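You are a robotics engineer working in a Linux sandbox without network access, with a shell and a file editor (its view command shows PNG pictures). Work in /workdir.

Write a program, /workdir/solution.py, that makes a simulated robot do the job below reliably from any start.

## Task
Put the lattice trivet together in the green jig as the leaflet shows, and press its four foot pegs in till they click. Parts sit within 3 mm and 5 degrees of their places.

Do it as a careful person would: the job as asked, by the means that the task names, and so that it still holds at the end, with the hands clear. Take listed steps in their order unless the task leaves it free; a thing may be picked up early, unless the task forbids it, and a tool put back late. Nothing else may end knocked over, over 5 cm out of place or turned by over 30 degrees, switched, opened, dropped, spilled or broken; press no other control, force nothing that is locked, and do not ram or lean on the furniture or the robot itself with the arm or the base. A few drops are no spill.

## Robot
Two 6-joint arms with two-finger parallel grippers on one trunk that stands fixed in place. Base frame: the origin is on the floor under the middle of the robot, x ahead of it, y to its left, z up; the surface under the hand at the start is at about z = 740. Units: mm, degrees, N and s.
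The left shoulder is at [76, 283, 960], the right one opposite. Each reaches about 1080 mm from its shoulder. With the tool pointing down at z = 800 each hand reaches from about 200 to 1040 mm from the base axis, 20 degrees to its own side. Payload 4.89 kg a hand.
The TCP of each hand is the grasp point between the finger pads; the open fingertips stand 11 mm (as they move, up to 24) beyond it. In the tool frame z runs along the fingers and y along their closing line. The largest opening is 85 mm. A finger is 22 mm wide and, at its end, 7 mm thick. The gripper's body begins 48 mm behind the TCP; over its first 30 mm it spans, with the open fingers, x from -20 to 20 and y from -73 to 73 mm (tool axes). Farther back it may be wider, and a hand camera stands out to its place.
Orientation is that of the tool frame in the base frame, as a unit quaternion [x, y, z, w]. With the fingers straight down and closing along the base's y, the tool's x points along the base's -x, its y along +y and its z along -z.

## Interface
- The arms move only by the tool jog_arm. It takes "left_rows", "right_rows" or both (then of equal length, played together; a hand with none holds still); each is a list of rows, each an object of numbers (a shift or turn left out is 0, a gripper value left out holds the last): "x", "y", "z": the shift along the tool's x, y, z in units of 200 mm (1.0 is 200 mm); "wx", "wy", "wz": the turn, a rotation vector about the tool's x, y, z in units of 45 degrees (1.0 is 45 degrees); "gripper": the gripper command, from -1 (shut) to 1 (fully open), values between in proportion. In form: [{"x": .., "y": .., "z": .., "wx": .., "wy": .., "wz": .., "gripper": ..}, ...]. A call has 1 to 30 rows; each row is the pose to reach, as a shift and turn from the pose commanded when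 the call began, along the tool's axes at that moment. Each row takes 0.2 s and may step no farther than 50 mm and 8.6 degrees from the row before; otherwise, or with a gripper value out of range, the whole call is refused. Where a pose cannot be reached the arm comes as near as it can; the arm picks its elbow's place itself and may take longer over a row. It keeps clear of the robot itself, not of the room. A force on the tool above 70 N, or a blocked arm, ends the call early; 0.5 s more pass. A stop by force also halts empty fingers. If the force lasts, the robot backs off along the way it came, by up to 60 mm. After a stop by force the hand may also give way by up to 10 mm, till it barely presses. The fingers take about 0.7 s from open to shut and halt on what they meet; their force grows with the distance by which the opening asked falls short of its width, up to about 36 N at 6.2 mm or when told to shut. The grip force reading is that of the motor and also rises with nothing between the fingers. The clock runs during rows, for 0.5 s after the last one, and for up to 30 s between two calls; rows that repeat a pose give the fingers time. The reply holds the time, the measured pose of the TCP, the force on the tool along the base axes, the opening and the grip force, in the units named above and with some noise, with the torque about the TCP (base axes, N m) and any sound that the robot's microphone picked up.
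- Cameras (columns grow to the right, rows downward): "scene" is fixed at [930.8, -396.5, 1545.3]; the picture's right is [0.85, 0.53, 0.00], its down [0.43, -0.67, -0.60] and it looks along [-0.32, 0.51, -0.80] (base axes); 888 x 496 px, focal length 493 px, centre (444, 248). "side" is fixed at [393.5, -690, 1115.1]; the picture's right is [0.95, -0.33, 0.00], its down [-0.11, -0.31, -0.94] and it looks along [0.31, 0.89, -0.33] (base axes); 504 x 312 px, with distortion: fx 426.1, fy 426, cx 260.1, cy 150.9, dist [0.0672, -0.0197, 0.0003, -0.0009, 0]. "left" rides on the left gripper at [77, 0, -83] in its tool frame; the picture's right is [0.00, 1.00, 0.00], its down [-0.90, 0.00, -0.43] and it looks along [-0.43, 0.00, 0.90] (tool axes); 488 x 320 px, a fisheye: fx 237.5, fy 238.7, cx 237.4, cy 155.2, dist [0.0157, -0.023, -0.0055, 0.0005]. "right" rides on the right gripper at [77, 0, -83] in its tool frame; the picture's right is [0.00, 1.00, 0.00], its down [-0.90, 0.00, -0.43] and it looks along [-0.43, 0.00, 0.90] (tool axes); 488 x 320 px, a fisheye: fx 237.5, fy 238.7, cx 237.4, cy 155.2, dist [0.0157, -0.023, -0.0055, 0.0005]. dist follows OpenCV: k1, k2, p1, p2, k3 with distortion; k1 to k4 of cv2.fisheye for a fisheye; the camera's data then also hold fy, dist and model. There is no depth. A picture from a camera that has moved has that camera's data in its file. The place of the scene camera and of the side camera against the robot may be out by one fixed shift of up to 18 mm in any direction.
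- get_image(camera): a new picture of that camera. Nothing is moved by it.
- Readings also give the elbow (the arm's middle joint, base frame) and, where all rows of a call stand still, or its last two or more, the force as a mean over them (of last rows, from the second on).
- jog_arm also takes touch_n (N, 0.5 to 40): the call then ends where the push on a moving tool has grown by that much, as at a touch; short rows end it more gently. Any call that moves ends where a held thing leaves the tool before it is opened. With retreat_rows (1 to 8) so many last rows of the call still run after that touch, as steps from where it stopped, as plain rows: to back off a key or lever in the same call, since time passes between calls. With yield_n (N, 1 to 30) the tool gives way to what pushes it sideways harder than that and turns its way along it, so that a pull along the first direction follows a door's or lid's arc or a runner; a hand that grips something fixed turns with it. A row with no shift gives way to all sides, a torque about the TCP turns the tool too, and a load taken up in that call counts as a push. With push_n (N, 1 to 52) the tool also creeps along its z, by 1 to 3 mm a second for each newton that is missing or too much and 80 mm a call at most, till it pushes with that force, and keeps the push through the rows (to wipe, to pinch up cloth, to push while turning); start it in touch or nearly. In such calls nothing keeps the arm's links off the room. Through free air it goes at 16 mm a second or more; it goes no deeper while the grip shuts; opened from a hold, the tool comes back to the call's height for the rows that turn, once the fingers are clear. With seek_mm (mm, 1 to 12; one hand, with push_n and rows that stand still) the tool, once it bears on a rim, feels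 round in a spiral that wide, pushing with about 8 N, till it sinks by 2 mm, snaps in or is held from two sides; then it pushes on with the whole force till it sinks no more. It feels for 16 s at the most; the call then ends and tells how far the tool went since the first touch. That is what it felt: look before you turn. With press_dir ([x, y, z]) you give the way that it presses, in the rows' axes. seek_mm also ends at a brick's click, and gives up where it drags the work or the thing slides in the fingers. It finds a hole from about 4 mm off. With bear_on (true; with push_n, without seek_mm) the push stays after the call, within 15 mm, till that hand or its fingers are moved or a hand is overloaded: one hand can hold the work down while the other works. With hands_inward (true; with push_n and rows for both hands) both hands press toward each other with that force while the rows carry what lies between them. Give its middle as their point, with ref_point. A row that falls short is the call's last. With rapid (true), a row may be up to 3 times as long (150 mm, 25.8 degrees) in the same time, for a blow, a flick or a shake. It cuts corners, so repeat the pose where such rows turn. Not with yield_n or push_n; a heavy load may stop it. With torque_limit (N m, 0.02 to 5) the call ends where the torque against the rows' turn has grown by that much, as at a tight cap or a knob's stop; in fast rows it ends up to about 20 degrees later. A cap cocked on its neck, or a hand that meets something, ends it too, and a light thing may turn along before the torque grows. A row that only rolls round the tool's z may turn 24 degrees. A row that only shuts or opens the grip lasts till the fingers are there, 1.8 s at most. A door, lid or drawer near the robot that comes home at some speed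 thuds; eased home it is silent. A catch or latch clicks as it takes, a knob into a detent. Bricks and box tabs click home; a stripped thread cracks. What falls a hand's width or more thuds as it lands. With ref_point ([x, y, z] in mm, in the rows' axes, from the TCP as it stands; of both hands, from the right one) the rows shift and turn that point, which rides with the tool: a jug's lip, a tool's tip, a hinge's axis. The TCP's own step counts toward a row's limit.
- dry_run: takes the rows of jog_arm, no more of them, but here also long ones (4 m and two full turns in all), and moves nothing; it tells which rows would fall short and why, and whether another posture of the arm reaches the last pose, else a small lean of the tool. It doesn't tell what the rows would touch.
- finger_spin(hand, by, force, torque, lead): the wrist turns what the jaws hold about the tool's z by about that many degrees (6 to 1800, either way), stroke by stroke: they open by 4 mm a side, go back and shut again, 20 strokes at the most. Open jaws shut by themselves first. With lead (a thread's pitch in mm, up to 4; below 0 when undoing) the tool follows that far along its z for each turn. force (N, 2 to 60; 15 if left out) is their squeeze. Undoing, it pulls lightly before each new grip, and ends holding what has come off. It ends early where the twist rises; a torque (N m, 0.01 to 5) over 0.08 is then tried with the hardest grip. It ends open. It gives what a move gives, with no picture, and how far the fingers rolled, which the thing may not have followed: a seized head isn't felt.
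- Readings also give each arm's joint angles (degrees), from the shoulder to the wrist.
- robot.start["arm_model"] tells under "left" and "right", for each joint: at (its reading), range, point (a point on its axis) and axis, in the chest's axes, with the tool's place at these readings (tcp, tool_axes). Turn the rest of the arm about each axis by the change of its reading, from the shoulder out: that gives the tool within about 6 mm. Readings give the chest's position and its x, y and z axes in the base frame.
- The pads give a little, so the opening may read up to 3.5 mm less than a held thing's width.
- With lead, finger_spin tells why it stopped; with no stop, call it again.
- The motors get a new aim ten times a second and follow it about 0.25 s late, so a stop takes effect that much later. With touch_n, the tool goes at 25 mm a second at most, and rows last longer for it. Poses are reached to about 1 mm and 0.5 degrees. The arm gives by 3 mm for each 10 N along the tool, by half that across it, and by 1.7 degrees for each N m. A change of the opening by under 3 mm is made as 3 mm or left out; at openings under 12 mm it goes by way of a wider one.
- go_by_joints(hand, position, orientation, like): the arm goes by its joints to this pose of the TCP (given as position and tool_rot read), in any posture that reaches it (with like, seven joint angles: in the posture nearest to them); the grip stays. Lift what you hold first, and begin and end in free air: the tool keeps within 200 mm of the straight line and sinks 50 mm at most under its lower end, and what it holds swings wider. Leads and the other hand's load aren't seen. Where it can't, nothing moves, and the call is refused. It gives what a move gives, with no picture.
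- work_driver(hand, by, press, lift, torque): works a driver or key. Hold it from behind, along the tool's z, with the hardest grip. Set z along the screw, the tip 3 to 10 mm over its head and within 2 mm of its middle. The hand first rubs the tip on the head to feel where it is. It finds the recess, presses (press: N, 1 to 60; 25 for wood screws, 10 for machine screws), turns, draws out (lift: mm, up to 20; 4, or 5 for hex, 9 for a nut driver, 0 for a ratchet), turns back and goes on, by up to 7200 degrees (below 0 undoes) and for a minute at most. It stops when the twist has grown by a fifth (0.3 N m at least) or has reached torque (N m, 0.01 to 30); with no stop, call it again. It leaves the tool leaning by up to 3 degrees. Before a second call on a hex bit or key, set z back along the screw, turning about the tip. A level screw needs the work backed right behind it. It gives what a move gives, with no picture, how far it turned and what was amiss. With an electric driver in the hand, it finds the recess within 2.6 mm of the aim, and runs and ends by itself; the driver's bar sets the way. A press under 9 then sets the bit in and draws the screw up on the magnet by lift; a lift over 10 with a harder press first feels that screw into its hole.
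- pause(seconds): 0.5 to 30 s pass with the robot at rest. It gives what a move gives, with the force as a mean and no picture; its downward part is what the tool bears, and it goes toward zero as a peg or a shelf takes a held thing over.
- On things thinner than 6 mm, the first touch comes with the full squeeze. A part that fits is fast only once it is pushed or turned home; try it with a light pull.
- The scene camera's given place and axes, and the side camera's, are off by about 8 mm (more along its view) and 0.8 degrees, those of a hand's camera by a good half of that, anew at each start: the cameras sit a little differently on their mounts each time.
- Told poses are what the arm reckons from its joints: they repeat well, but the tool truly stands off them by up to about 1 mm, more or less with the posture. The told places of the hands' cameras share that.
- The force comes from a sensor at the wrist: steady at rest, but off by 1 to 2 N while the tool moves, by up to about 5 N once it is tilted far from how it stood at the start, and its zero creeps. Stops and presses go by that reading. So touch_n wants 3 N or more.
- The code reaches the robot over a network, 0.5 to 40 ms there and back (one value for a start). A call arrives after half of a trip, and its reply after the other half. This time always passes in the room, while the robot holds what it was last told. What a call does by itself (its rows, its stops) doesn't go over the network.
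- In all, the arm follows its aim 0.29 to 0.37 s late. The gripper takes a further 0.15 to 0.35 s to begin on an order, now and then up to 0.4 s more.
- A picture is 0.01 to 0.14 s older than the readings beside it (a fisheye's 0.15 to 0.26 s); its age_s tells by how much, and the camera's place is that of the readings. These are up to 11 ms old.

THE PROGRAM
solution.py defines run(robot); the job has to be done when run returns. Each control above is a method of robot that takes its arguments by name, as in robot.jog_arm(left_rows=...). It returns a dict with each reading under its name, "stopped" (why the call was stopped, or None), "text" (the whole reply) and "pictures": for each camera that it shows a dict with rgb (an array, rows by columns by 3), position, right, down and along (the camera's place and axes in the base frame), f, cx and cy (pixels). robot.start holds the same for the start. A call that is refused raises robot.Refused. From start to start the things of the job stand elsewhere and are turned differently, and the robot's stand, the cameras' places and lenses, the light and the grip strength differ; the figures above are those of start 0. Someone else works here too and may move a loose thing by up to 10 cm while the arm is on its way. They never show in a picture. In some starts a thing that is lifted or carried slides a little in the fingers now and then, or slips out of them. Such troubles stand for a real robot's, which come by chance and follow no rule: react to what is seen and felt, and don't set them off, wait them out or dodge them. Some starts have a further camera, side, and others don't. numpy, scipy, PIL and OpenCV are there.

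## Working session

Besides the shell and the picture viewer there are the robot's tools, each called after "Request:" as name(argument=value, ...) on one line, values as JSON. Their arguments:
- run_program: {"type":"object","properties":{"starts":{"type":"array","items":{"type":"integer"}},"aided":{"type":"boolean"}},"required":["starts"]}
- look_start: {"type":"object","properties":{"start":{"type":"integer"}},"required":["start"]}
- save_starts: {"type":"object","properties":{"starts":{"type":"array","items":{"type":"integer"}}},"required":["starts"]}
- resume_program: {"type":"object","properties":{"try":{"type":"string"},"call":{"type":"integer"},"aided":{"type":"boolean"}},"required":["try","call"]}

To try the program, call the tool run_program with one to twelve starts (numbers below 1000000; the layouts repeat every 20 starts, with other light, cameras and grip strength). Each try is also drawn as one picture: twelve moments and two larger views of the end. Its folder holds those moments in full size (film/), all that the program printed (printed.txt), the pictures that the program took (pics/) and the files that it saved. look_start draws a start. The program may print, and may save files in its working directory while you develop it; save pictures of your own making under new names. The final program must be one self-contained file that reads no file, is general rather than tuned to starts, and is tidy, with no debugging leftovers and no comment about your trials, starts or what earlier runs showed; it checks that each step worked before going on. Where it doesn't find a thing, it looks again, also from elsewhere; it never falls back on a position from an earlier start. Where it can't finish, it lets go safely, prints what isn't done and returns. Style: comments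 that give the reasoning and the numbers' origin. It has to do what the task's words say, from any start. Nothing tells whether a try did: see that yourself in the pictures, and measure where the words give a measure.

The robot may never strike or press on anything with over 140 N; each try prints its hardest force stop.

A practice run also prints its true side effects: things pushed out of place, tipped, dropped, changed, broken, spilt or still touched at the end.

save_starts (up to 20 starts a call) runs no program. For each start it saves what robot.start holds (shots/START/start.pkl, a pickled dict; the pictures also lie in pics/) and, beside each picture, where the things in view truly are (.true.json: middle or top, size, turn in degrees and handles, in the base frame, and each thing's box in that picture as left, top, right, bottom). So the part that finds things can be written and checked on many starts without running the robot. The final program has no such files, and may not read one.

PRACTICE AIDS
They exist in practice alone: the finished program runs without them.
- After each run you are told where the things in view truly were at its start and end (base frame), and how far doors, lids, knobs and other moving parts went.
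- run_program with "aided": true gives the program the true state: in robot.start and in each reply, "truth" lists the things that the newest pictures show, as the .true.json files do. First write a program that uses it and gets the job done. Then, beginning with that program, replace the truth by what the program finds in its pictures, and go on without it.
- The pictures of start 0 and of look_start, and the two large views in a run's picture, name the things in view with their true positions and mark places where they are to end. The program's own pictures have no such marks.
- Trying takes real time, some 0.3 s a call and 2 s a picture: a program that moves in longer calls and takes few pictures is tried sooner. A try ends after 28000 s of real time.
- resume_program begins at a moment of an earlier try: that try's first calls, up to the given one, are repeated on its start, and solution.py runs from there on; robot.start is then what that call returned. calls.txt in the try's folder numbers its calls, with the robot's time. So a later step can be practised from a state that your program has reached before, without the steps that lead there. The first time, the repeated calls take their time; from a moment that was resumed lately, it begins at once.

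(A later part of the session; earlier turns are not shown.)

```bash
cd /workdir; cat runs/006_start0/printed.txt | cut -c1-190 | sed 's/  */ /g' | head -150
```

```text
calib left [ 2.46 2.68 -2.13 -0.12 0.51 -0.04 651.46 70.37 771.95 0.22] rms 0.15238129593391606
== drilled walnut slat (-7, 245, -3)
found [644.68 314.83 769.05 0.01 -0.06 -87.49] 0.79 ([646.0, 315.0, 769.0], -88.0, 0)
grip 18.0 36.1 [ 0.39 -0. 22.45]
 hover rel [ 0.58 -0.94 7.72] [0.17 0.09 0.16] held [ 0.01 -0.31 22.5 ] [-0. 0.32 -0.05] sup 0.96 0.57 bl -0.24 ([583.0, 70.0, 786.0], -90.0, 0) 18.0
0 touch dz -0.68 [ 0.4 -0.28 -0.68] None
 press dz -0.68 [-1.1 -2. 7.6] [ 0.49 0.03 -0.05] 
 end rel [ 0.47 0.12 -0.97] [ 0.22 -0.43 -0.03] held [-0.32 -0.62 22.94] [ 0.06 -0.25 -0.08] sup 0.94 0.64 bl -0.01 ([584.0, 70.0, 777.0], -90.0, 0) 18.0
 after [-0.61 -0.07 0.21 -0.25 -0.13 0.14] 0.73 ([584.0, 71.0, 777.0], -90.0, 0)
== drilled walnut slat (49, 245, -3)
found [700.68 315.09 769.35 -0.12 -0.16 -92.06] 0.67 ([702.0, 315.0, 769.0], -92.0, 0)
grip 18.0 35.9 [ 0.06 -0.13 22.17]
 hover rel [-0.35 -0.63 7.27] [ 0.22 -1.07 0.06] held [-0.77 -0.57 22.47] [ 0. -1.51 -0.12] sup 0.91 0.47 bl -0.02 ([721.0, 70.0, 786.0], -90.0, 0) 18.0
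0 touch dz -0.93 [ 0.32 0.29 -0.93] None
 press dz -1.03 [-2. 0.9 6.4] [ 0.03 -0.01 0. ] 
 end rel [-0.48 0.13 -0.27] [ 0.17 0.53 -0.09] held [-0.72 -0.8 21.68] [0.12 0.23 0.05] sup 0.94 0.54 bl 0.06 ([722.0, 71.0, 777.0], -90.0, 0) 18.0
 after [-0.71 0.3 -0.04 0.08 0.07 0.14] 0.64 ([722.0, 71.0, 777.0], -90.0, 0)
== plain walnut slat (-63, 245, -3)
found [588.3 314.98 769.05 -0.04 0.01 -89.01] 0.89 ([590.0, 315.0, 769.0], -89.0, 0)
grip 18.0 35.7 [-0.08 0. 21.58]
 hover rel [ 1.15 -0.91 8.19] [0.37 0.37 0.01] held [-0.24 -0.48 21.46] [-0.08 0.28 -0.05] sup 0.96 0.60 bl 0.16 ([629.0, 69.0, 786.0], -90.0, 0) 18.0
0 touch dz -0.41 [ 0.19 -0.38 -0.41] None
 press dz -0.41 [-1.1 0.6 6.8] [ 0.04 0.03 -0.01] 
 end rel [ 0.58 0.02 -0.67] [ 0.41 0.35 -0.04] held [-0.61 -0.82 22.03] [ 0. 0.19 -0.01] sup 0.95 0.66 bl 0.15 ([630.0, 70.0, 777.0], -90.0, 0) 18.0
 after [-0.43 0.14 0.3 -0.38 0.03 0.06] 0.74 ([630.0, 70.0, 777.0], -90.0, 0)
== plain walnut slat (105, 245, -3)
found [756.82 315.67 769.7 -0.16 -0.18 -90.46] 0.60 ([758.0, 315.0, 769.0], -91.0, 0)
grip 18.0 36.0 [-0.14 -0.21 21.94]
 hover rel [ 1.12 -0.54 7.34] [-0.43 0.18 -0.39] held [-1.13 -0.91 21.64] [0.04 0.25 0.21] sup 0.92 0.53 bl 0.10 ([676.0, 69.0, 785.0], -90.0, 0) 18.0
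0 touch dz -0.17 [-0.43 0. -0.17] stopped in row 9 (left hand): the force on the tool changed by as much
 press dz -0.27 [-1.3 -0.4 4.4] [ 0.1 -0.02 -0.02] 
 end rel [ 0.78 -0.66 -0.51] [ 0.36 0.36 -0.05] held [-1.5 -0.44 22.04] [0.14 0.34 0.24] sup 0.92 0.59 bl 0.09 ([676.0, 70.0, 777.0], -90.0, 0) 18.0
 after [-0.15 0.31 0.81 -0.17 0.39 0.23] 0.69 ([676.0, 70.0, 777.0], -90.0, 0)
calib right [ 1.72 -0.6 0.84 -0.04 0.09 0.1 652.3 70.8 775.09 -0.06] rms 0.5246831276430858
== plain maple slat (-7, -245, -3)
found [ 645.59 -174.46 769.07 -0.06 -0.06 -89.31] 0.96 ([646.0, -175.0, 769.0], -89.0, 0)
grip 18.0 36.2 [ 0.06 0.15 21.94]
 hover rel [-1.63 -0.07 21.05] [-0. -0. 0.47] held [ 1.05 0.68 20.79] [ 0.51 0.29 -179.86] sup 0.98 1.00 bl 0.13 ([651.0, 93.0, 801.0], -179.0, 0) 18.0
 [-0.59 -0.27] [0.31 0.67] [-0.18 -0.03] [0.21 0.24]
0 touch dz -2.15 [ 0.38 0.26 -2.15] None
 press dz -2.15 [-2.1 -1.3 6.8] [ 0. -0.02 0.02] 
 end rel [ 0.38 0.02 -1.51] [ 0. -0. -0.06] held [ 1.21 0.61 20.15] [ 1.55 0.28 -179.79] sup 0.97 1.00 bl 0.05 ([654.0, 93.0, 778.0], -180.0, 0) 18.0
 [-0.29 -0.12] [0.31 0.67] [-0.19 0.28] [-0.24 0.39]
 after [ 0.53 0.09 -1.25 0.05 -0.59 0.04] 1.00 ([654.0, 93.0, 777.0], -180.0, 0)
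== plain maple slat (105, -245, -3)
found [ 757.4 -174.67 769.08 -0.06 -0.06 -90.81] 0.97 ([758.0, -175.0, 769.0], -91.0, 0)
grip 18.0 35.7 [-0.2 0.3 21.66]
 hover rel [-0.54 0.31 22.75] [ 0. 0. -0.22] held [ 0.1 0.88 21.63] [ 1.6 -0.36 -179.91] sup 0.99 1.00 bl -0.08 ([652.0, 48.0, 800.0], 180.0, 0) 18.0
 [-0.64 -0. ] [-0.03 0.56] [-0.33 0.4 ] [-0.17 0.57]
0 touch dz -0.15 [-0.23 -0.1 -0.15] stopped in row 19 (right hand): the force on the tool changed by as mu
 press dz -0.15 [-1.6 -0.8 5.4] [-0.03 0.02 0.01] 
 end rel [ 0.04 0.17 -0.26] [ 0. 0. -0.17] held [ 0.11 0.63 21.86] [ 2.15 -0.39 -179.81] sup 0.93 1.00 bl -0.05 ([653.0, 48.0, 777.0], -180.0, 0) 18.0
 [-0.52 -0.53] [-0.03 0.56] [-0.49 -0.17] [-0.13 0.11]
 after [ 0.14 0.21 -1.12 0.1 -0.64 -0.07] 1.00 ([653.0, 48.0, 777.0], -180.0, 0)
== drilled maple slat (-63, -245, -3)
found [ 589.55 -174.61 769.24 -0.08 -0.09 -87.86] 0.92 ([590.0, -175.0, 769.0], -88.0, 0)
grip 18.0 36.1 [-0.39 -0.19 22.11]
 hover rel [-0.78 0.5 23.58] [-0. 0. 0.24] held [ 0.7 0.81 21.54] [ 1.03 0.55 -179.94] sup 0.76 1.00 bl -0.10 ([652.0, 140.0, 801.0], -180.0, 1) 18.0
 [-0.04 -0.3 ] [-0.16 0.91] [ 0.12 -0.07] [-0.18 0.08]
0 touch dz 0.39 [0.47 0.2 0.39] stopped in row 19 (right hand): the force on the tool changed by as mu
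 press dz 0.39 [-1.3 -1. 4.5] [ 0.03 -0.06 0.02] 
 end rel [ 1.23 -0.16 0.55] [-0. 0. 0.13] held [-0.02 0.51 21.33] [ 1.45 0.5 -179.85] sup 0.81 1.00 bl -0.12 ([654.0, 139.0, 778.0], -180.0, 1) 18.0
 [ 0.29 -0.08] [-0.14 0.87] [0.35 0.42] [-0.3 0.17]
 after [ 0.87 -0.3 -1.03 -0.02 -0.21 -0.13] 1.00 ([654.0, 139.0, 777.0], 180.0, 0)
== drilled maple slat (49, -245, -3)
found [ 701.71 -174.68 769.51 0.03 0.03 -92.34] 0.95 ([702.0, -175.0, 769.0], -92.0, 0)
grip 18.0 36.0 [-0.39 0.04 21.41]
 hover rel [-1.46 1.2 23.58] [ 0. 0. -0.07] held [ 0.41 0.85 21.07] [ -1.27 0.07 179.95] sup 0.59 1.00 bl -0.08 ([651.0, 3.0, 801.0], -180.0, 0) 18.0
 [-0.3 -0.33] [-0.04 1.02] [-0.26 0.44] [-0.13 0.46]
0 touch dz 0.28 [0.53 0.12 0.28] stopped in row 19 (right hand): the force on the tool changed by as mu
 press dz 0.18 [-1.6 -0.7 6. ] [-0.07 -0.02 0. ] 
 end rel [ 0.8 -0.01 0.29] [ 0. -0. -0.18] held [ 0.31 0.47 20.93] [ 1.24 -0.1 -179.95] sup 0.64 1.00 bl -0.14 ([654.0, 1.0, 777.0], 180.0, 0) 18.0
 [-0.38 -0.38] [-0.11 1.01] [-0.36 0.34] [0.14 0.49]
 after [-0.15 -0.28 -0.83 0.14 -0.21 -0.2 ] 1.00 ([653.0, 1.0, 777.0], 180.0, 0)
== foot peg (155, -75, 16)
found [809.59 -4.47 788.01 -0. -0.01 0. ] 0.67 ([808.0, -5.0, 774.0], -90.0, 0)
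grip 15.9 35.3 [ 0.34 -0.04 13.79]
 hover rel [-0.03 0.33 16.97] [ 0.36 -0.44 0.05] held [ 1.61 0.49 14.48] [-0.08 -0.79 -0.11] sup 0.61 0.49 bl 0.10 ([721.0, 2.0, 805.0], -90.0, 1) 15.9
 [ 0.26 -0.76] [-0. -0.12] [-0.05 -1.07] [-0.11 -0.21]
0 touch dz 13.76 [ 0.26 -0.52 13.76] stopped in row 8 (right hand): the force on the tool changed by as muc
 press dz 13.66 [-0.9 -0.6 5.2] [-0.01 0.1 0.01] 
 end rel [-0.82 -0.65 13.7 ] [0.26 1.78 0.08] held [ 1.74 0.85 14.89] [ 0.03 1.61 -0.11] sup 0.65 0.58 bl -0.02 ([720.0, 0.0, 802.0], -90.0, 1) 15.9
 [ 0.2 -0.62] [ 0.02 -0.07] [-0.09 -0.92] [-0.17 -0.24]
 hover rel [ 0.29 -0.9 19.26] [0.31 1.99 0.13] held [ 1.55 0.88 14.69] [ 0.02 1.77 -0.11] sup 0.69 0.38 bl 0.00 ([722.0, 0.0, 807.0], -90.0, 1) 15.9
 [ 0.07 -0.37] [ 0.05 -0. ] [-0.15 -0.53] [-0.25 -0.29]
1 touch dz 2.96 [0.59 0.55 2.96] stopped in row 16 (right hand): the force on the tool changed by as mu
 press dz 2.96 [-0.9 -0.9 5.8] [-0.03 0.1 -0.01] 
 end rel [1.43 0.17 2.5 ] [-0.02 0.7 0.1 ] held [ 1.31 1.27 14.93] [ 0.01 0.93 -0.11] sup 0.74 0.57 bl 0.07 ([723.0, 1.0, 790.0], -90.0, 1) 15.9
 [-0.09 -0.59] [-0.02 -0.4 ] [-0.19 -0.73] [-0.23 -0.28]
 push 10 dz 1.86 [0.4 0.5 8.8] [] ['stopped', 'text', 'truth', 'pictures']
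 push 15 dz -2.44 [0.4 0.4 8.2] ['heard: snap'] ['stopped', 'text', 'heard', 'truth', 'pictures']
 push 20 dz -3.34 [-2. -0.6 19.2] [] ['stopped', 'text', 'truth', 'pictures']
 push 25 dz -6.94 [-3. -1.2 24.6] [] ['stopped', 'text', 'truth', 'pictures']
 push 32 dz -7.04 [-4.8 -2.4 32.6] [] ['stopped', 'text', 'truth', 'pictures']
 after [ 0.64 -0.32 -2.08 0.09 1.42 0.1 ] 0.73 ([723.0, 1.0, 785.0], -90.0, 0)
== foot peg (155, -25, 16)
found [809.46 45.74 788.01 -0.01 -0.01 0. ] 0.75 ([808.0, 45.0, 774.0], -90.0, 0)
grip 15.9 36.1 [0.06 0.44 8.36]
 hover rel [-1.55 0.92 14.73] [ 0.28 0.78 -0.09] held [0.85 1. 9.96] [ 0.03 1.03 -0.11] sup 0.87 0.60 bl 0.13 ([582.0, 2.0, 803.0], -90.0, 0) 15.9
 [-0.21 -0.69] [-0.08 -0.54] [ 0. -0.82] [-0.43 -0.46]
0 touch dz 1.73 [0.59 0.36 1.73] stopped in row 15 (right hand): the force on the tool changed by as mu
 press dz 1.73 [-1.5 -0.8 6.4] [-0.06 0.08 0.01] 
 end rel [ 1.53 -0.45 0.7 ] [ 0.26 -0.42 0.01] held [-0.11 0.95 11.16] [ 0.04 -0.16 -0.12] sup 0.92 0.69 bl 0.17 ([585.0, 1.0, 790.0], -90.0, 0) 15.9
 [-0.09 -0.77] [-0.13 -0.56] [ 0.06 -1.11] [-0.8 -0.54]
 push 10 dz 1.13 [0.5 1. 9.2] [] ['stopped', 'text', 'truth', 'pictures']
 push 15 dz -2.77 [ 0.6 -0.2 10.6] ['heard: snap'] ['stopped', 'text', 'heard', 'truth', 'pictures']
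 push 20 dz -2.87 [-1.5 -1.6 20.3] [] ['stopped', 'text', 'truth', 'pictures']
 push 25 dz -2.87 [-3.5 -2.5 25.7] [] ['stopped', 'text', 'truth', 'pictures']
 push 32 dz -2.87 [-4.5 -3.2 31.4] [] ['stopped', 'text', 'truth', 'pictures']
 after [-0.36 -0.3 -1.4 -0.07 0.64 -0.03] 0.85 ([585.0, 1.0, 786.0], -90.0, 0)
== foot peg (155, 25, 16)
found [806.45 95.38 787.96 0. 0. 0. ] 0.63 ([808.0, 95.0, 774.0], -90.0, 0)
grip 15.9 35.9 [-0.75 0.31 13.49]
 hover rel [ 2.17 0.77 17.89] [-0.16 -1.65 -0.24] held [ 0.4 0.52 13.97] [ 0.31 -1.73 -0.35] sup 0.59 0.45 bl 0.12 ([724.0, 140.0, 805.0], -90.0, 0) 15.9
 [-0.27 1.63] [-0.24 2.98] [0.35 0.07] [-1.22 -0.69]
0 touch dz 14.99 [-0.18 0.12 14.99] stopped in row 9 (left hand): the force on the tool changed by as much
 press dz 14.89 [-1.2 0.3 5.1] [ 0.03 0.08 -0.01] 
 end rel [-1.84 -0.34 14.67] [-0.17 0.5 -0.19] held [ 0.49 0.39 13.82] [ 0.35 0.38 -0.34] sup 0.73 0.50 bl -0.03 ([721.0, 139.0, 802.0], -90.0, 1) 15.9
 [-0.19 1.41] [-0.31 3. ] [ 0.4 -0.34] [-1.31 -0.25]
 hover rel [-0.42 -0.89 18.35] [-0.07 2.32 -0.19] held [ 0.73 0.43 13.84] [ 0.28 2.14 -0.34] sup 0.77 0.49 bl 0.01 ([722.0, 139.0, 806.0], -90.0, 1) 15.9
 [-0.12 1.45] [-0.23 3.14] [ 0.39 -0.4 ] [-1.37 0.15]
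1 touch dz 7.98 [-0.46 0.04 7.98] stopped in row 12 (left hand): the force on the tool changed by as muc
 press dz 6.38 [-0.7 0.1 3.5] [ 0.06 -0.01 0.01] 
 end rel [ 0.64 -0.97 6.72] [ 0.29 3.19 -0.15] held [ 1.05 0.47 13.65] [ 0.28 3.44 -0.33] sup 0.79 0.34 bl -0.08 ([724.0, 139.0, 794.0], -90.0, 1) 15.9
 [0.05 0.97] [-0.24 2.8 ] [ 0.4 -0.94] [-1.44 1.15]
 push 10 dz 2.48 [-1.9 0.8 8.7] [] ['stopped', 'text', 'truth', 'pictures']
 push 15 dz 1.18 [-2.5 0.8 14.7] [] ['stopped', 'text', 'truth', 'pictures']
 push 20 dz -2.72 [-5. 1.2 18.4] ['heard: snap'] ['stopped', 'text', 'heard', 'truth', 'pictures']
 push 25 dz -7.12 [-3.5 1.3 22.6] [] ['stopped', 'text', 'truth', 'pictures']
 push 32 dz -7.22 [-7.1 0.6 31.2] [] ['stopped', 'text', 'truth', 'pictures']
 after [ 0.47 -0.55 -2.62 0.04 0.67 -0.04] 0.54 ([723.0, 139.0, 785.0], -90.0, 1)
== foot peg (155, 75, 16)
found [807.07 145.19 787.96 0. -0.03 0. ] 0.67 ([808.0, 145.0, 774.0], -90.0, 0)
grip 15.9 35.4 [-0.27 -0.09 8.42]
 hover rel [-2.13 -0.98 16.64] [ 0.33 0.92 -0.21] held [1.28 0.08 8.4 ] [-0.11 0.93 0.11] sup 0.70 0.39 bl -0.04 ([583.0, 139.0, 803.0], -90.0, 1) 15.9
 [-0.17 1.6 ] [-0.39 3.01] [-0.14 -0.43] [-0.95 3.19]
0 touch dz 4.65 [ 0.35 -0.25 4.65] stopped in row 14 (left hand): the force on the tool changed by as muc
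 press dz 4.45 [-1.2 0.4 6.9] [ 0.05 0.08 -0.01] 
 end rel [-0.51 -0.49 5.13] [0.41 2.51 0.28] held [2.64 0.67 8.27] [-0.09 2.41 0.11] sup 0.78 0.31 bl -0.09 ([585.0, 139.0, 790.0], -90.0, 0) 15.9
 [-0.4 1.4] [-0.53 2.87] [-0.53 -0.55] [-0.65 4.1 ]
 push 10 dz 3.95 [-2. 1.6 9.6] [] ['stopped', 'text', 'truth', 'pictures']
 push 15 dz 2.75 [-3.1 1.6 13.6] [] ['stopped', 'text', 'truth', 'pictures']
 push 20 dz -1.45 [-4.4 2.2 19.6] ['heard: snap'] ['stopped', 'text', 'heard', 'truth', 'pictures']
 push 25 dz -2.25 [-5.5 2.3 24.7] [] ['stopped', 'text', 'truth', 'pictures']
 push 32 dz -2.35 [-6.7 1. 33.4] [] ['stopped', 'text', 'truth', 'pictures']
 after [-1.09 -1.54 -0.53 -0.15 1.14 -0.01] 0.54 ([585.0, 139.0, 785.0], -89.0, 0)
```

```bash
cd /workdir; ls; ls dev runs; nproc; free -g
```

```text
dev
pics
runs
shots
solution.py
start0
dev:
arm.py
cam0.py
exp1.py
exp2.py
explore_lib.py
mont.py
t1.py
t2.py
t3.py
t4.py
vis.py

runs:
002_start0
003_start0
004_start0
004_start7
005_start0
006_start0
2
               total        used        free      shared  buff/cache   available
Mem:               3           0           3           0           0           3
Swap:              0           0           0
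```

```bash
cd /workdir; cat dev/vis.py
```

```text
import cv2
import numpy as np
from scipy.optimize import least_squares
from scipy.spatial.transform import Rotation

UP = np.array([0.0, 0.0, 1.0])

def turn(vector):
    return Rotation.from_rotvec(np.asarray(vector, float), degrees=True).as_matrix()

def turn_of(matrix):
    return Rotation.from_matrix(matrix).as_rotvec(degrees=True)

class Pose:
    def __init__(self, p=(0, 0, 0), R=np.eye(3)):
        self.p, self.R = np.array(p, float), np.array(R, float)
    def __matmul__(self, other):
        return Pose(self.p + self.R @ other.p, self.R @ other.R)
    def __call__(self, points):
        return np.asarray(points, float) @ self.R.T + self.p
    def inv(self):
        return Pose(-self.R.T @ self.p, self.R.T)
    def moved(self, shift=(0, 0, 0), by=(0, 0, 0)):
        return Pose(self.p + shift, turn(by) @ self.R)
    def nudged(self, x):
        return self @ Pose(x[:3], turn(x[3:]))
    def vec(self):
        return np.r_[self.p, turn_of(self.R)]

COLOURS = {'board': ((165, 138, 102), .6), 'pine': ((205, 178, 128), .55), 'jig': ((80, 122, 96), .3),
           'walnut': ((72, 48, 42), .5), 'maple': ((240, 232, 205), .58), 'peg': ((180, 118, 56), .68), 'hand': ((25, 25, 25), 1)}

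def box(stuff, x, y, z, round_=False):
    return dict(stuff=stuff, lo=np.array([min(x), min(y), min(z)], float), hi=np.array([max(x), max(y), max(z)], float), round=round_)

def jig_solids(P=46, G=18.9, L=181, D=4.7, S=197.6):
    lines = (np.arange(4) - 1.5) * P
    cuts = np.r_[-L / 2, np.ravel([lines - G / 2, lines + G / 2], 'F'), L / 2].reshape(-1, 2)
    h = S / 2
    out = [box('jig', (-h, h), (-h, h), (-13, -D))]
    out += [box('jig', a, b, (-D, 0)) for a in cuts for b in cuts]
    for s in (-1, 1):
        out += [box('jig', (-h, h), (s * L / 2, s * h), (-D, 0)), box('jig', (s * L / 2, s * h), (-h, h), (-D, 0))]
    return out

def slat_solids(wood, drilled, P=46, N=19.2, L=180, W=18, H=20, ND=10, hole=4.5):
    lines = (np.arange(4) - 1.5) * P
    cuts = np.r_[-L / 2, np.ravel([lines - N / 2, lines + N / 2], 'F'), L / 2].reshape(-1, 2)
    s = 1 if wood == 'walnut' else -1
    spine = box(wood, (-L / 2, L / 2), (-W / 2, W / 2), (-s * H / 2, s * (H / 2 - ND)))
    spine['holes'] = [(lines[0], hole), (lines[3], hole)] if drilled else []
    return [spine] + [box(wood, a, (-W / 2, W / 2), (s * (H / 2 - ND), s * H / 2)) for a in cuts]

def peg_solids(R=8, HH=13, r=4, L=29, bev=1.0):
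    return [box('peg', (-R + bev, R - bev), (-R + bev, R - bev), (-bev, 0), True), box('peg', (-R, R), (-R, R), (-HH, -bev), True), box('peg', (-r, r), (-r, r), (-L, -HH), True)]

def hand_solids(gap):
    tip = np.interp(gap, [20, 45, 65, 85], [24, 22.5, 18, 11])
    out = [box('hand', (-30, 30), (-45, 45), (-90, -48))]
    for s in (-1, 1):
        g = gap / 2
        out += [box('hand', (-11, 11), (s * g, s * (g + 7.5)), (tip - 38, tip)),
                box('hand', (-9, 9), (s * (g + 5), s * (g + 16)), (tip - 40, tip - 8)),
                box('hand', (-14, 14), (s * (g + 1), s * (g + 30)), (tip - 55, tip - 33)),
                box('hand', (-20, 20), (s * g * .6, s * (g + 20)), (-70, tip - 50)),
                box('hand', (-14, 14), (s * (g + 15), s * (g * .4 + 58)), (-70, tip - 45))]
    return out

class Part:
    def __init__(self, solids, pose):
        self.solids, self.pose = solids, pose

class View:
    rays_cache = {}
    def __init__(self, pic):
        self.rgb = np.asarray(pic['rgb'], np.float32)
        u, _, vt = np.linalg.svd(np.array([pic['right'], pic['down'], pic['along']], float).T)
        self.told = self.pose = Pose(pic['position'], u @ vt)
        self.f, self.c = np.array([pic['f'], pic.get('fy', pic['f'])]), np.array([pic['cx'], pic['cy']])
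        k = np.r_[pic.get('dist', []), np.zeros(5)]
        self.angles = a = np.radians(np.linspace(0, 75, 1500))
        if pic.get('model') == 'fisheye':
            self.radii = a * np.polyval(np.r_[k[3::-1], 1], a * a)
        else:
            self.radii = np.tan(a) * np.polyval([k[4], k[1], k[0], 1], np.tan(a) ** 2)
        self.radii = np.maximum.accumulate(self.radii)
        self.key = (self.rgb.shape, tuple(self.f), tuple(self.c), tuple(k))
        self.hand = None
    def project(self, points):
        q = (np.asarray(points, float) - self.pose.p) @ self.pose.R
        r = np.maximum(np.hypot(q[..., 0], q[..., 1]), 1e-9)
        radius = np.interp(np.arctan2(r, q[..., 2]), self.angles, self.radii, right=10)
        return q[..., :2] * (radius / r)[..., None] * self.f + self.c
    def rays(self, uv):
        m = (np.asarray(uv, float) - self.c) / self.f
        r = np.maximum(np.linalg.norm(m, axis=-1), 1e-9)
        a = np.interp(r, self.radii, self.angles)
        return np.concatenate([m * (np.sin(a) / r)[..., None], np.cos(a)[..., None]], -1)
    def fine_rays(self):
        if self.key not in self.rays_cache:
            h, w = self.rgb.shape[:2]
            uv = np.stack(np.meshgrid(np.arange(2 * w), np.arange(2 * h)), -1) / 2 - 0.25
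            uv += np.random.default_rng(0).uniform(-0.25, 0.25, uv.shape)
            self.rays_cache[self.key] = self.rays(uv).astype(np.float32)
        return self.rays_cache[self.key]

GRID = np.stack(np.meshgrid(*[np.linspace(0, 1, 5)] * 3), -1).reshape(-1, 3)

def hit(solid, o, d):
    """d: 3 planes."""
    with np.errstate(divide='ignore', invalid='ignore'):
        a = [(np.float32(solid['lo'][i] - o[i]) / d[i], np.float32(solid['hi'][i] - o[i]) / d[i]) for i in range(3)]
        near, far = [np.minimum(*t) for t in a], [np.maximum(*t) for t in a]
        if solid['round']:
            aa, b = d[0] ** 2 + d[1] ** 2, o[0] * d[0] + o[1] * d[1]
            root = np.sqrt(b * b - aa * (o[0] ** 2 + o[1] ** 2 - solid['hi'][0] ** 2))
            near[0] = near[1] = (-b - root) / aa
            far[0] = far[1] = (-b + root) / aa
        t = np.maximum(np.maximum(near[0], near[1]), near[2])
        ok = (t < np.minimum(np.minimum(far[0], far[1]), far[2])) & (t > 0)
    return t, ok, np.where(t == near[2], 2, np.where(t == near[1], 1, 0))

def render(view, parts):
    rays = view.fine_rays()
    h, w = rays.shape[:2]
    depth, owner = np.full((h, w), 2000, np.float32), np.full((h, w), 63, np.int32)
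    colour = np.empty((h, w, 3), np.float32); colour[:] = COLOURS['board'][0]
    for k, part in enumerate(parts):
        eye = part.pose.inv() @ view.pose
        o = eye.p.astype(np.float32)
        for solid in part.solids:
            uv = view.project(part.pose(solid['lo'] + GRID * (solid['hi'] - solid['lo']))) * 2
            u0, v0 = np.clip(uv.min(0) - 8, 0, (w, h)).astype(int)
            u1, v1 = np.clip(uv.max(0) + 8, 0, (w, h)).astype(int)
            if u0 >= u1 or v0 >= v1:
                continue
            area = np.s_[v0:v1, u0:u1]
            d = cv2.split(cv2.transform(rays[area], eye.R))
            t, ok, axis = hit(solid, o, d)
            ok &= t < depth[area]
            t, axis = t[ok], axis[ok]
            tint, side = COLOURS[solid['stuff']]
            shade = (side + (1 - side) * np.abs(part.pose.R[2]))[axis]
            for x, r in solid.get('holes', ()):
                shade[(axis == 2) & (np.hypot(o[0] + t * d[0][ok] - x, o[1] + t * d[1][ok]) < r)] = side * 0.6
            depth[area][ok], owner[area][ok], colour[area][ok] = t, (62 if solid['stuff'] == 'hand' else k), shade[:, None] * tint
    return cv2.resize(colour, None, fx=.5, fy=.5, interpolation=cv2.INTER_AREA), depth, owner

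def sample(image, uv):
    uv = uv.astype(np.float32)
    return cv2.remap(image, uv[..., 0], uv[..., 1], cv2.INTER_LINEAR, borderMode=cv2.BORDER_REPLICATE)

def match_edges(view, parts, wanted, reach, blur=0.9):
    parts = parts + ([view.hand] if view.hand else [])
    drawn, depth, owner = render(view, parts)
    drawn = cv2.GaussianBlur(drawn, None, blur)
    light = cv2.GaussianBlur(view.rgb.sum(2), None, 7) / cv2.GaussianBlur(drawn.sum(2), None, 7)
    view.drawn = drawn
    key = cv2.erode((np.round(depth * 20) * 64 + owner).astype(np.float32), np.ones((5, 5)))[::2, ::2].astype(np.int64)
    near, who = key // 64 / 20, key % 64
    hidden = cv2.dilate((owner[::2, ::2] == 62).astype(np.uint8), np.ones((9, 9))) > 0
    gx, gy = cv2.Sobel(drawn, -1, 1, 0) / 8, cv2.Sobel(drawn, -1, 0, 1) / 8
    xx, yy, xy = [cv2.blur(g.sum(2), (5, 5)) for g in (gx * gx, gy * gy, gx * gy)]
    power = np.sqrt((gx * gx + gy * gy).sum(2))
    straight = np.hypot(xx - yy, 2 * xy) > 0.75 * (xx + yy)
    ok = (power > 6) & straight & ~hidden & np.isin(who, wanted)
    ok[:5] = ok[-5:] = ok[:, :5] = ok[:, -5:] = False
    v, u = np.nonzero(ok)
    angle = np.arctan2(2 * xy[v, u], xx[v, u] - yy[v, u]) / 2
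    uv, n = np.c_[u, v].astype(float), np.c_[np.cos(angle), np.sin(angle)]
    if not len(uv):
        return None
    crest = sample(power, uv[:, None] + n[:, None] * np.array([-1, 0, 1])[:, None]).argmax(1) == 1
    rays = view.rays(uv)
    crest &= rays[:, 2] > np.cos(np.radians(55))
    uv, n, v, u, rays = uv[crest], n[crest], v[crest], u[crest], rays[crest]
    if not len(uv):
        return None
    half, steps = 6, int(2 * reach)
    def slopes(image, count):
        line = uv[:, None] + n[:, None] * (np.arange(-count - 1, count + 2) / 2)[:, None]
        along = n[:, None, ::-1] * (1, -1)
        profile = sum(sample(image, line + s * along) for s in (-1, 0, 1)) / 3
        return profile[:, 2:] - profile[:, :-2]
    window = np.hanning(2 * half + 3)[1:-1, None].astype(np.float32)
    model = slopes(drawn, half) * light[v, u, None, None].clip(0.15, 2)
    seen = np.lib.stride_tricks.sliding_window_view(slopes(view.rgb, half + steps), 2 * half + 1, axis=1)
    dot = np.einsum('nscw,nwc->ns', seen, model * window)
    size = np.sqrt((model * model * window).sum((1, 2)))[:, None]
    energy = np.einsum('nscw,w->ns', seen * seen, window[:, 0])
    score = dot / size / np.sqrt(energy + (0.15 * size) ** 2)
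    rank = score * np.minimum(dot / size ** 2, 1).clip(1e-3) ** 0.25
    best = rank[:, 1:-1].argmax(1) + 1
    i = np.arange(len(best))
    a, b, c = rank[i, best - 1], rank[i, best], rank[i, best + 1]
    shift = (best - steps + np.clip((a - c) / np.minimum(2 * (a - 2 * b + c), -1e-9), -1, 1)) / 2
    good = (score[i, best] > 0.6) & (b >= a) & (b >= c)
    points = view.pose(rays * near[v, u, None])
    return dict(bright=np.tanh(model[:, half].sum(1) / 10), who=who[v, u], uv=uv, n=n, shift=shift, good=good, points=points, gain=(dot / size ** 2)[i, best], score=score[i, best])

def fit(view, parts, free, reaches=(8, 3, 2), blur=0.9):
    """free: {part: sigmas of its six freedoms in its own axes}"""
    start = {part: part.pose for part in free}
    index = [parts.index(part) for part in free]
    for reach in reaches:
        m = match_edges(view, parts, index, reach, blur)
        if m is None:
            return None
        for k, part in zip(index, free):
            mine = m['who'] == k
            use = mine & m['good']
            part.seen, part.support, part.rms = mine.sum(), 0, 9
            if use.sum() < 10:
                continue
            local, n = part.pose.inv()(m['points'][use]), m['n'][use]
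            goal = m['uv'][use] + n * m['shift'][use, None]
            sigma, bright = np.r_[np.maximum(free[part], 1e-3), 0.3], m['bright'][use]
            def misses(x):
                return ((view.project(start[part].nudged(x[:6])(local)) - goal) * n).sum(1) - x[6] * bright
            x = np.r_[(start[part].inv() @ part.pose).vec(), 0]
            for scale in (reach / 2, reach / 4, reach / 6, reach / 6):
                r = misses(x)
                J = np.array([(misses(x + e) - r) / 0.01 for e in np.eye(7) * 0.01]).T
                w = 1 / (1 + (r / scale) ** 2) / 1.5 ** 2
                H = J.T @ (J * w[:, None]) + np.diag(sigma ** -2.0)
                x = x - np.linalg.solve(H, J.T @ (w * r) + x / sigma ** 2)
            r = misses(x)
            part.pose, part.bleed = start[part].nudged(x[:6]), x[6]
            part.support = (np.abs(r) < 0.8).sum() / mine.sum()
            part.rms = np.sqrt(np.mean(np.minimum(r * r, 0.5)))
            part.cov = np.linalg.inv(H)
    return m

def overlay(view, m, s=3):
    im = cv2.resize(np.clip(view.rgb * 1.3, 0, 255).astype(np.uint8), None, fx=s, fy=s, interpolation=cv2.INTER_CUBIC)
    if m is None: return im
    for uv, n, sh, g in zip(m['uv'], m['n'], m['shift'], m['good']):
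        a = tuple(np.round((uv + .5) * s - .5).astype(int)); b = tuple(np.round((uv + n * sh * 3 + .5) * s - .5).astype(int))
        cv2.line(im, a, b if g else a, (255, 255, 0) if g else (255, 0, 0), 1)
    return im
```

```bash
cd /workdir; cat dev/arm.py; cat dev/exp2.py
```

```text
DOWN = np.diag([-1.0, 1.0, -1.0])
def downward(yaw, lean=0):
    return turn([0, 0, yaw]) @ turn([0, -lean, 0]) @ DOWN

def line(a, b, step, angle=8.0):
    d = (a.inv() @ b).vec()
    n = int(max(1, np.ceil(np.linalg.norm(d[:3]) / step), np.ceil(np.linalg.norm(d[3:]) / angle)))
    return [a.nudged(d * i / n) for i in range(1, n + 1)]

class Arm:
    def __init__(self, robot, side):
        self.robot, self.side = robot, side
        self.read(robot.start)
        self.aim, self.trust, self.mount = self.pose, 1, np.zeros(6)
    def read(self, r):
        self.reply, s = r, self.side
        self.pose = Pose(r[s + '_position'], Rotation.from_quat(r[s + '_tool_rot']).as_matrix())
        self.gap, self.force = r[s + '_finger_gap'], np.array(r[s + '_contact_force'])
    def play(self, poses, gap=None, contact=False, **options):
        for i in range(0, len(poses), 30):
            chunk = poses[i:i + 30]
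            rows = [dict(zip(('x', 'y', 'z', 'wx', 'wy', 'wz'), map(float, (self.aim.inv() @ p).vec() / ([200] * 3 + [45] * 3)))) for p in chunk]
            if gap is not None:
                rows[0]['gripper'] = gap / 42.5 - 1
            self.read(self.robot.jog_arm(**{self.side + '_rows': rows}, **options))
            self.aim = chunk[-1]
            if self.reply['stopped'] or 'push_n' in options:
                self.aim, self.trust = Pose((self.aim.p[0], self.aim.p[1], self.pose.p[2]), self.aim.R), 1
                if self.reply['stopped']: return False
            elif not contact:
                self.trust = min(self.trust + 1, 8)
                self.aim = self.aim.nudged((self.aim.inv() @ self.pose).vec() / self.trust)
        return True
    def go(self, *poses, step=35, hold=1, **kw):
        path, at = [], self.aim
        for pose in poses:
            path += line(at, pose, step); at = pose
        return self.play(path + [at] * hold, **kw)
    def grip(self, gap, **kw):
        return self.play([self.aim], gap=gap, contact=True, **kw)
    def look(self):
        r = self.robot.get_image(camera=self.side)
        view = View(r['pictures'][self.side]); view.truth = r.get('truth')
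        view.pose = view.told.nudged(self.mount)
        view.hand = Part(hand_solids(self.gap), self.pose)
        return view

def calibrate(arm, jig):
    seen = []
    for shift, yaw, lean in (((0, 0, 110), 0, 0), ((0, 0, 70), 80, 0), ((0, 0, 70), -80, 0), ((10, 0, 65), 0, 20), ((0, 0, 80), 0, -15)):
        arm.go(Pose(jig.pose.p + shift, downward(yaw, lean)), hold=2)
        view = arm.look(); j = Part(jig.solids, jig.pose)
        fit(view, [j], {j: [20, 20, 20, 5, 5, 5]}, (12, 5, 2))
        seen.append((view.told, view.told.inv() @ j.pose))
    C = np.array([[x, y, 0] for x in (-70, 70) for y in (-70, 70)])
    def res(x):
        return np.concatenate([((t.nudged(x[:6]) @ o)(C) - Pose(x[6:9], turn([0, 0, x[9]]))(C)).ravel() for t, o in seen])
    r = least_squares(res, np.r_[np.zeros(6), jig.pose.p, 0])
    arm.mount, jig.pose = r.x[:6], Pose(r.x[6:9], turn([0, 0, r.x[9]]))
    print('calib', arm.side, r.x, 'rms', np.sqrt(np.mean(r.fun ** 2)))

import pickle
def battens():
    return [box('hand', *q, (-13, -5)) for s in (-1, 1) for q in (((s*100, s*110), (-70, 70)), ((-70, 70), (s*100, s*110)))]
def run(robot):
    np.set_printoptions(precision=2, suppress=True, linewidth=200)
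    L, R = Arm(robot,'left'), Arm(robot,'right'); rng=np.random.default_rng(1)
    T = robot.start['truth']; LOG=[]
    J = np.array([t for t in T if t['name']=='trivet jig'][0]['centre'])+[0,0,6]
    def park(a): a.go(Pose((a.aim.p[0],a.aim.p[1],900),a.aim.R),Pose((450,400 if a is L else -400,980),downward(0)),gap=40)
    park(R)
    jig=Part(jig_solids(),Pose(J)); calibrate(L,jig); jig.solids=jig.solids+battens()
    done=[]
    def truth(v,name,p):
        c=[t for t in v.truth if t['name']==name]
        if not c: return None
        t=min(c,key=lambda t:np.linalg.norm(t['centre']-p)); return t['centre'],t['yaw'],t['tilt']
    def job(A,name,p,yaw,place,gyaw,lift,dz):
        peg=name=='foot peg'
        s=Part(peg_solids() if peg else slat_solids(name.split()[1],name[0]=='d'),Pose(J+p,turn([0,0,yaw])))
        print('==',name,p)
        A.go(Pose(np.r_[A.aim.p[:2],850],A.aim.R),Pose(np.r_[s.pose.p[:2],850],downward(gyaw)),Pose(s.pose.p+[0,0,dz+35],downward(gyaw)),gap=36,hold=2)
        v=A.look(); tr=truth(v,name,s.pose.p)
        if np.linalg.norm(tr[0][:2]-s.pose.p[:2])>5:
            print('MOVED',tr,s.pose.p); s.pose=Pose(np.r_[tr[0][:2],s.pose.p[2]],turn([0,0,yaw+(tr[1]-yaw+90)%180-90]))
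            gyaw+=(tr[1]-yaw+90)%180-90
            A.go(Pose(s.pose.p+[0,0,dz+35],downward(gyaw)),hold=2); v=A.look()
        fit(v,[s],{s:[9,9,.5,.3,.3,0 if peg else 5]}); print('found',s.pose.vec(),'%.2f'%s.support,tr)
        s.pose=Pose(np.r_[s.pose.p[:2],jig.pose.p[2]+p[2]],turn([0,0,s.pose.vec()[5]]))
        G=Pose(s.pose.p+[0,0,dz],downward(gyaw if peg else gyaw+(s.pose.vec()[5]-gyaw+90)%180-90))
        A.go(G.moved((0,0,25)),G,step=5,touch_n=10); A.grip(0); held=A.pose.inv()@s.pose; print('grip',A.gap,A.reply[A.side+'_gripper_force'],held.p)
        A.go(G.moved((0,0,40)),step=10)
        def goal(base):
            G=min((base@Pose(R=turn([0,0,k]))@held.inv() for k in (0,180)),key=lambda g:abs(turn_of(g.R@DOWN)[2]-(gyaw if 'walnut' in name else 0)))
            tip=held((0,0,-29 if peg else -10)); R_=downward(turn_of(G.R@DOWN)[2])
            return Pose(G(tip)-R_@tip,R_)
        G=goal(jig.pose@place)
        ok=A.go(Pose(np.r_[G.p[:2],A.aim.p[2]],G.R)); 
        if not ok: print('CARRY',A.reply['stopped'],A.gap)
        def survey(tag):
            nonlocal held
            v=A.look(); s.pose=A.pose@held
            before=jig.pose
            fit(v,[jig,s]+done,{jig:[3,3,1,.3,.3,1]},(4,2))
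            for d in done: d.pose=jig.pose@before.inv()@d.pose
            near=[d for d in done if d.kind==('maple' if peg else 'walnut') and 'walnut' not in name]
            fit(v,[jig,s]+done,{s:[5,1,2,.5,3,0 if peg else .5],**{d:[.5,.5,.1,.1,.1,.2] for d in near}},(5,2))
            held=A.pose.inv()@s.pose
            rel=(jig.pose@place).inv()@s.pose
            print('   ',tag,'rel',rel.p,turn_of(rel.R@rel.R)/2,'held',held.p,turn_of(held.R@DOWN),'sup %.2f %.2f bl %.2f'%(jig.support,s.support,s.bleed),truth(v,name,s.pose.p),A.gap)
            if near: print('        ',*[(jig.pose@d.place).inv()(d.pose.p)[:2] for d in near])
            LOG.append(dict(rgb=v.rgb.astype(np.uint8),tag=tag,name=name))
            return near
        for k in range(5):
            A.go(goal(jig.pose@place).moved((0,0,lift+3)),step=5,hold=2); near=survey('hover')
            base=jig.pose@place
            if peg:
                m=min(near,key=lambda d:np.linalg.norm(d.pose.p-base.p)); h=min(m.pose([(69,0,0),(-69,0,0)]),key=lambda q:np.linalg.norm(q-base.p)); base=Pose(np.r_[h[:2],base.p[2]],base.R)
            elif near:
                o=np.array([base.inv().R@(d.pose.p-(jig.pose@d.place).p) for d in near]); o=(o.max(0)+o.min(0))/2; base=base@Pose((o[0],o[1],0))
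            G=goal(base)
            A.go(G.moved((0,0,lift+1.5)),G.moved((0,0,-3)),step=1.5,touch_n=6,hold=0)
            dz_=A.pose.p[2]-G.p[2]
            print(k,'touch dz %.2f'%dz_,A.pose.p-G.p,A.reply['stopped'] and A.reply['stopped'][:70])
            F0=A.force; M0=np.array(A.reply[A.side+'_moment'])
            A.play([A.aim.moved((0,0,-3))]*3,contact=True); dz_=A.pose.p[2]-G.p[2]
            print('   press dz %.2f'%dz_,A.force-F0,np.array(A.reply[A.side+'_moment'])-M0, A.reply['text'].split('time:')[0][:200])
            survey('end')
            if dz_<(8 if peg else .5): break
        if peg:
            for f in (10,15,20,25,32):
                A.play([A.aim]*6,push_n=f); print('  push',f,'dz %.2f'%(A.pose.p[2]-G.p[2]),A.force,[l for l in A.reply['text'].split('\n') if not l.startswith(('left','right','chest','time'))],[k for k in A.reply if not k.startswith(('left','right','chest','time'))])
        A.go(Pose(np.r_[A.aim.p[:2],A.pose.p[2]+.5],A.aim.R),contact=True)
        A.grip(28); A.go(A.aim.moved((0,0,35)),step=10,hold=2)
        s.pose=jig.pose@place; s.place=place; s.kind='peg' if peg else name.split()[1]; done.append(s)
        v=A.look(); fit(v,[jig]+done,{jig:[3,3,1,.3,.3,1],s:[2,2,3,1,2,0 if peg else 1]},(4,2))
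        print('   after',((jig.pose@place).inv()@s.pose).vec(),'%.2f'%s.support,truth(v,name,s.pose.p)); s.pose=jig.pose@place
    W=lambda x:Pose((x,0,5.3),turn([0,0,-90])); M=lambda y:Pose((0,y,5.3))
    job(L,'drilled walnut slat',(-7,245,-3),-88,W(-69),-88,4.7,22)
    job(L,'drilled walnut slat',(49,245,-3),-92,W(69),-92,4.7,22)
    job(L,'plain walnut slat',(-63,245,-3),-89,W(-23),-89,4.7,22)
    job(L,'plain walnut slat',(105,245,-3),-91,W(23),-91,4.7,22)
    park(L); calibrate(R,Part(jig.solids[:-4],jig.pose))
    job(R,'plain maple slat',(-7,-245,-3),-89,M(23),91,20,22)
    job(R,'plain maple slat',(105,-245,-3),-91,M(-23),89,20,22)
    job(R,'drilled maple slat',(-63,-245,-3),-88,M(69),92,20,22)
    job(R,'drilled maple slat',(49,-245,-3),-92,M(-69),88,20,22)
    job(R,'foot peg',(155,-75,16),0,Pose((69,-69,28.3)),0,16,14)
    job(R,'foot peg',(155,-25,16),0,Pose((-69,-69,28.3)),0,16,14)
    park(R)
    job(L,'foot peg',(155,25,16),0,Pose((69,69,28.3)),0,16,14)
    job(L,'foot peg',(155,75,16),0,Pose((-69,69,28.3)),0,16,14)
    park(L)
```

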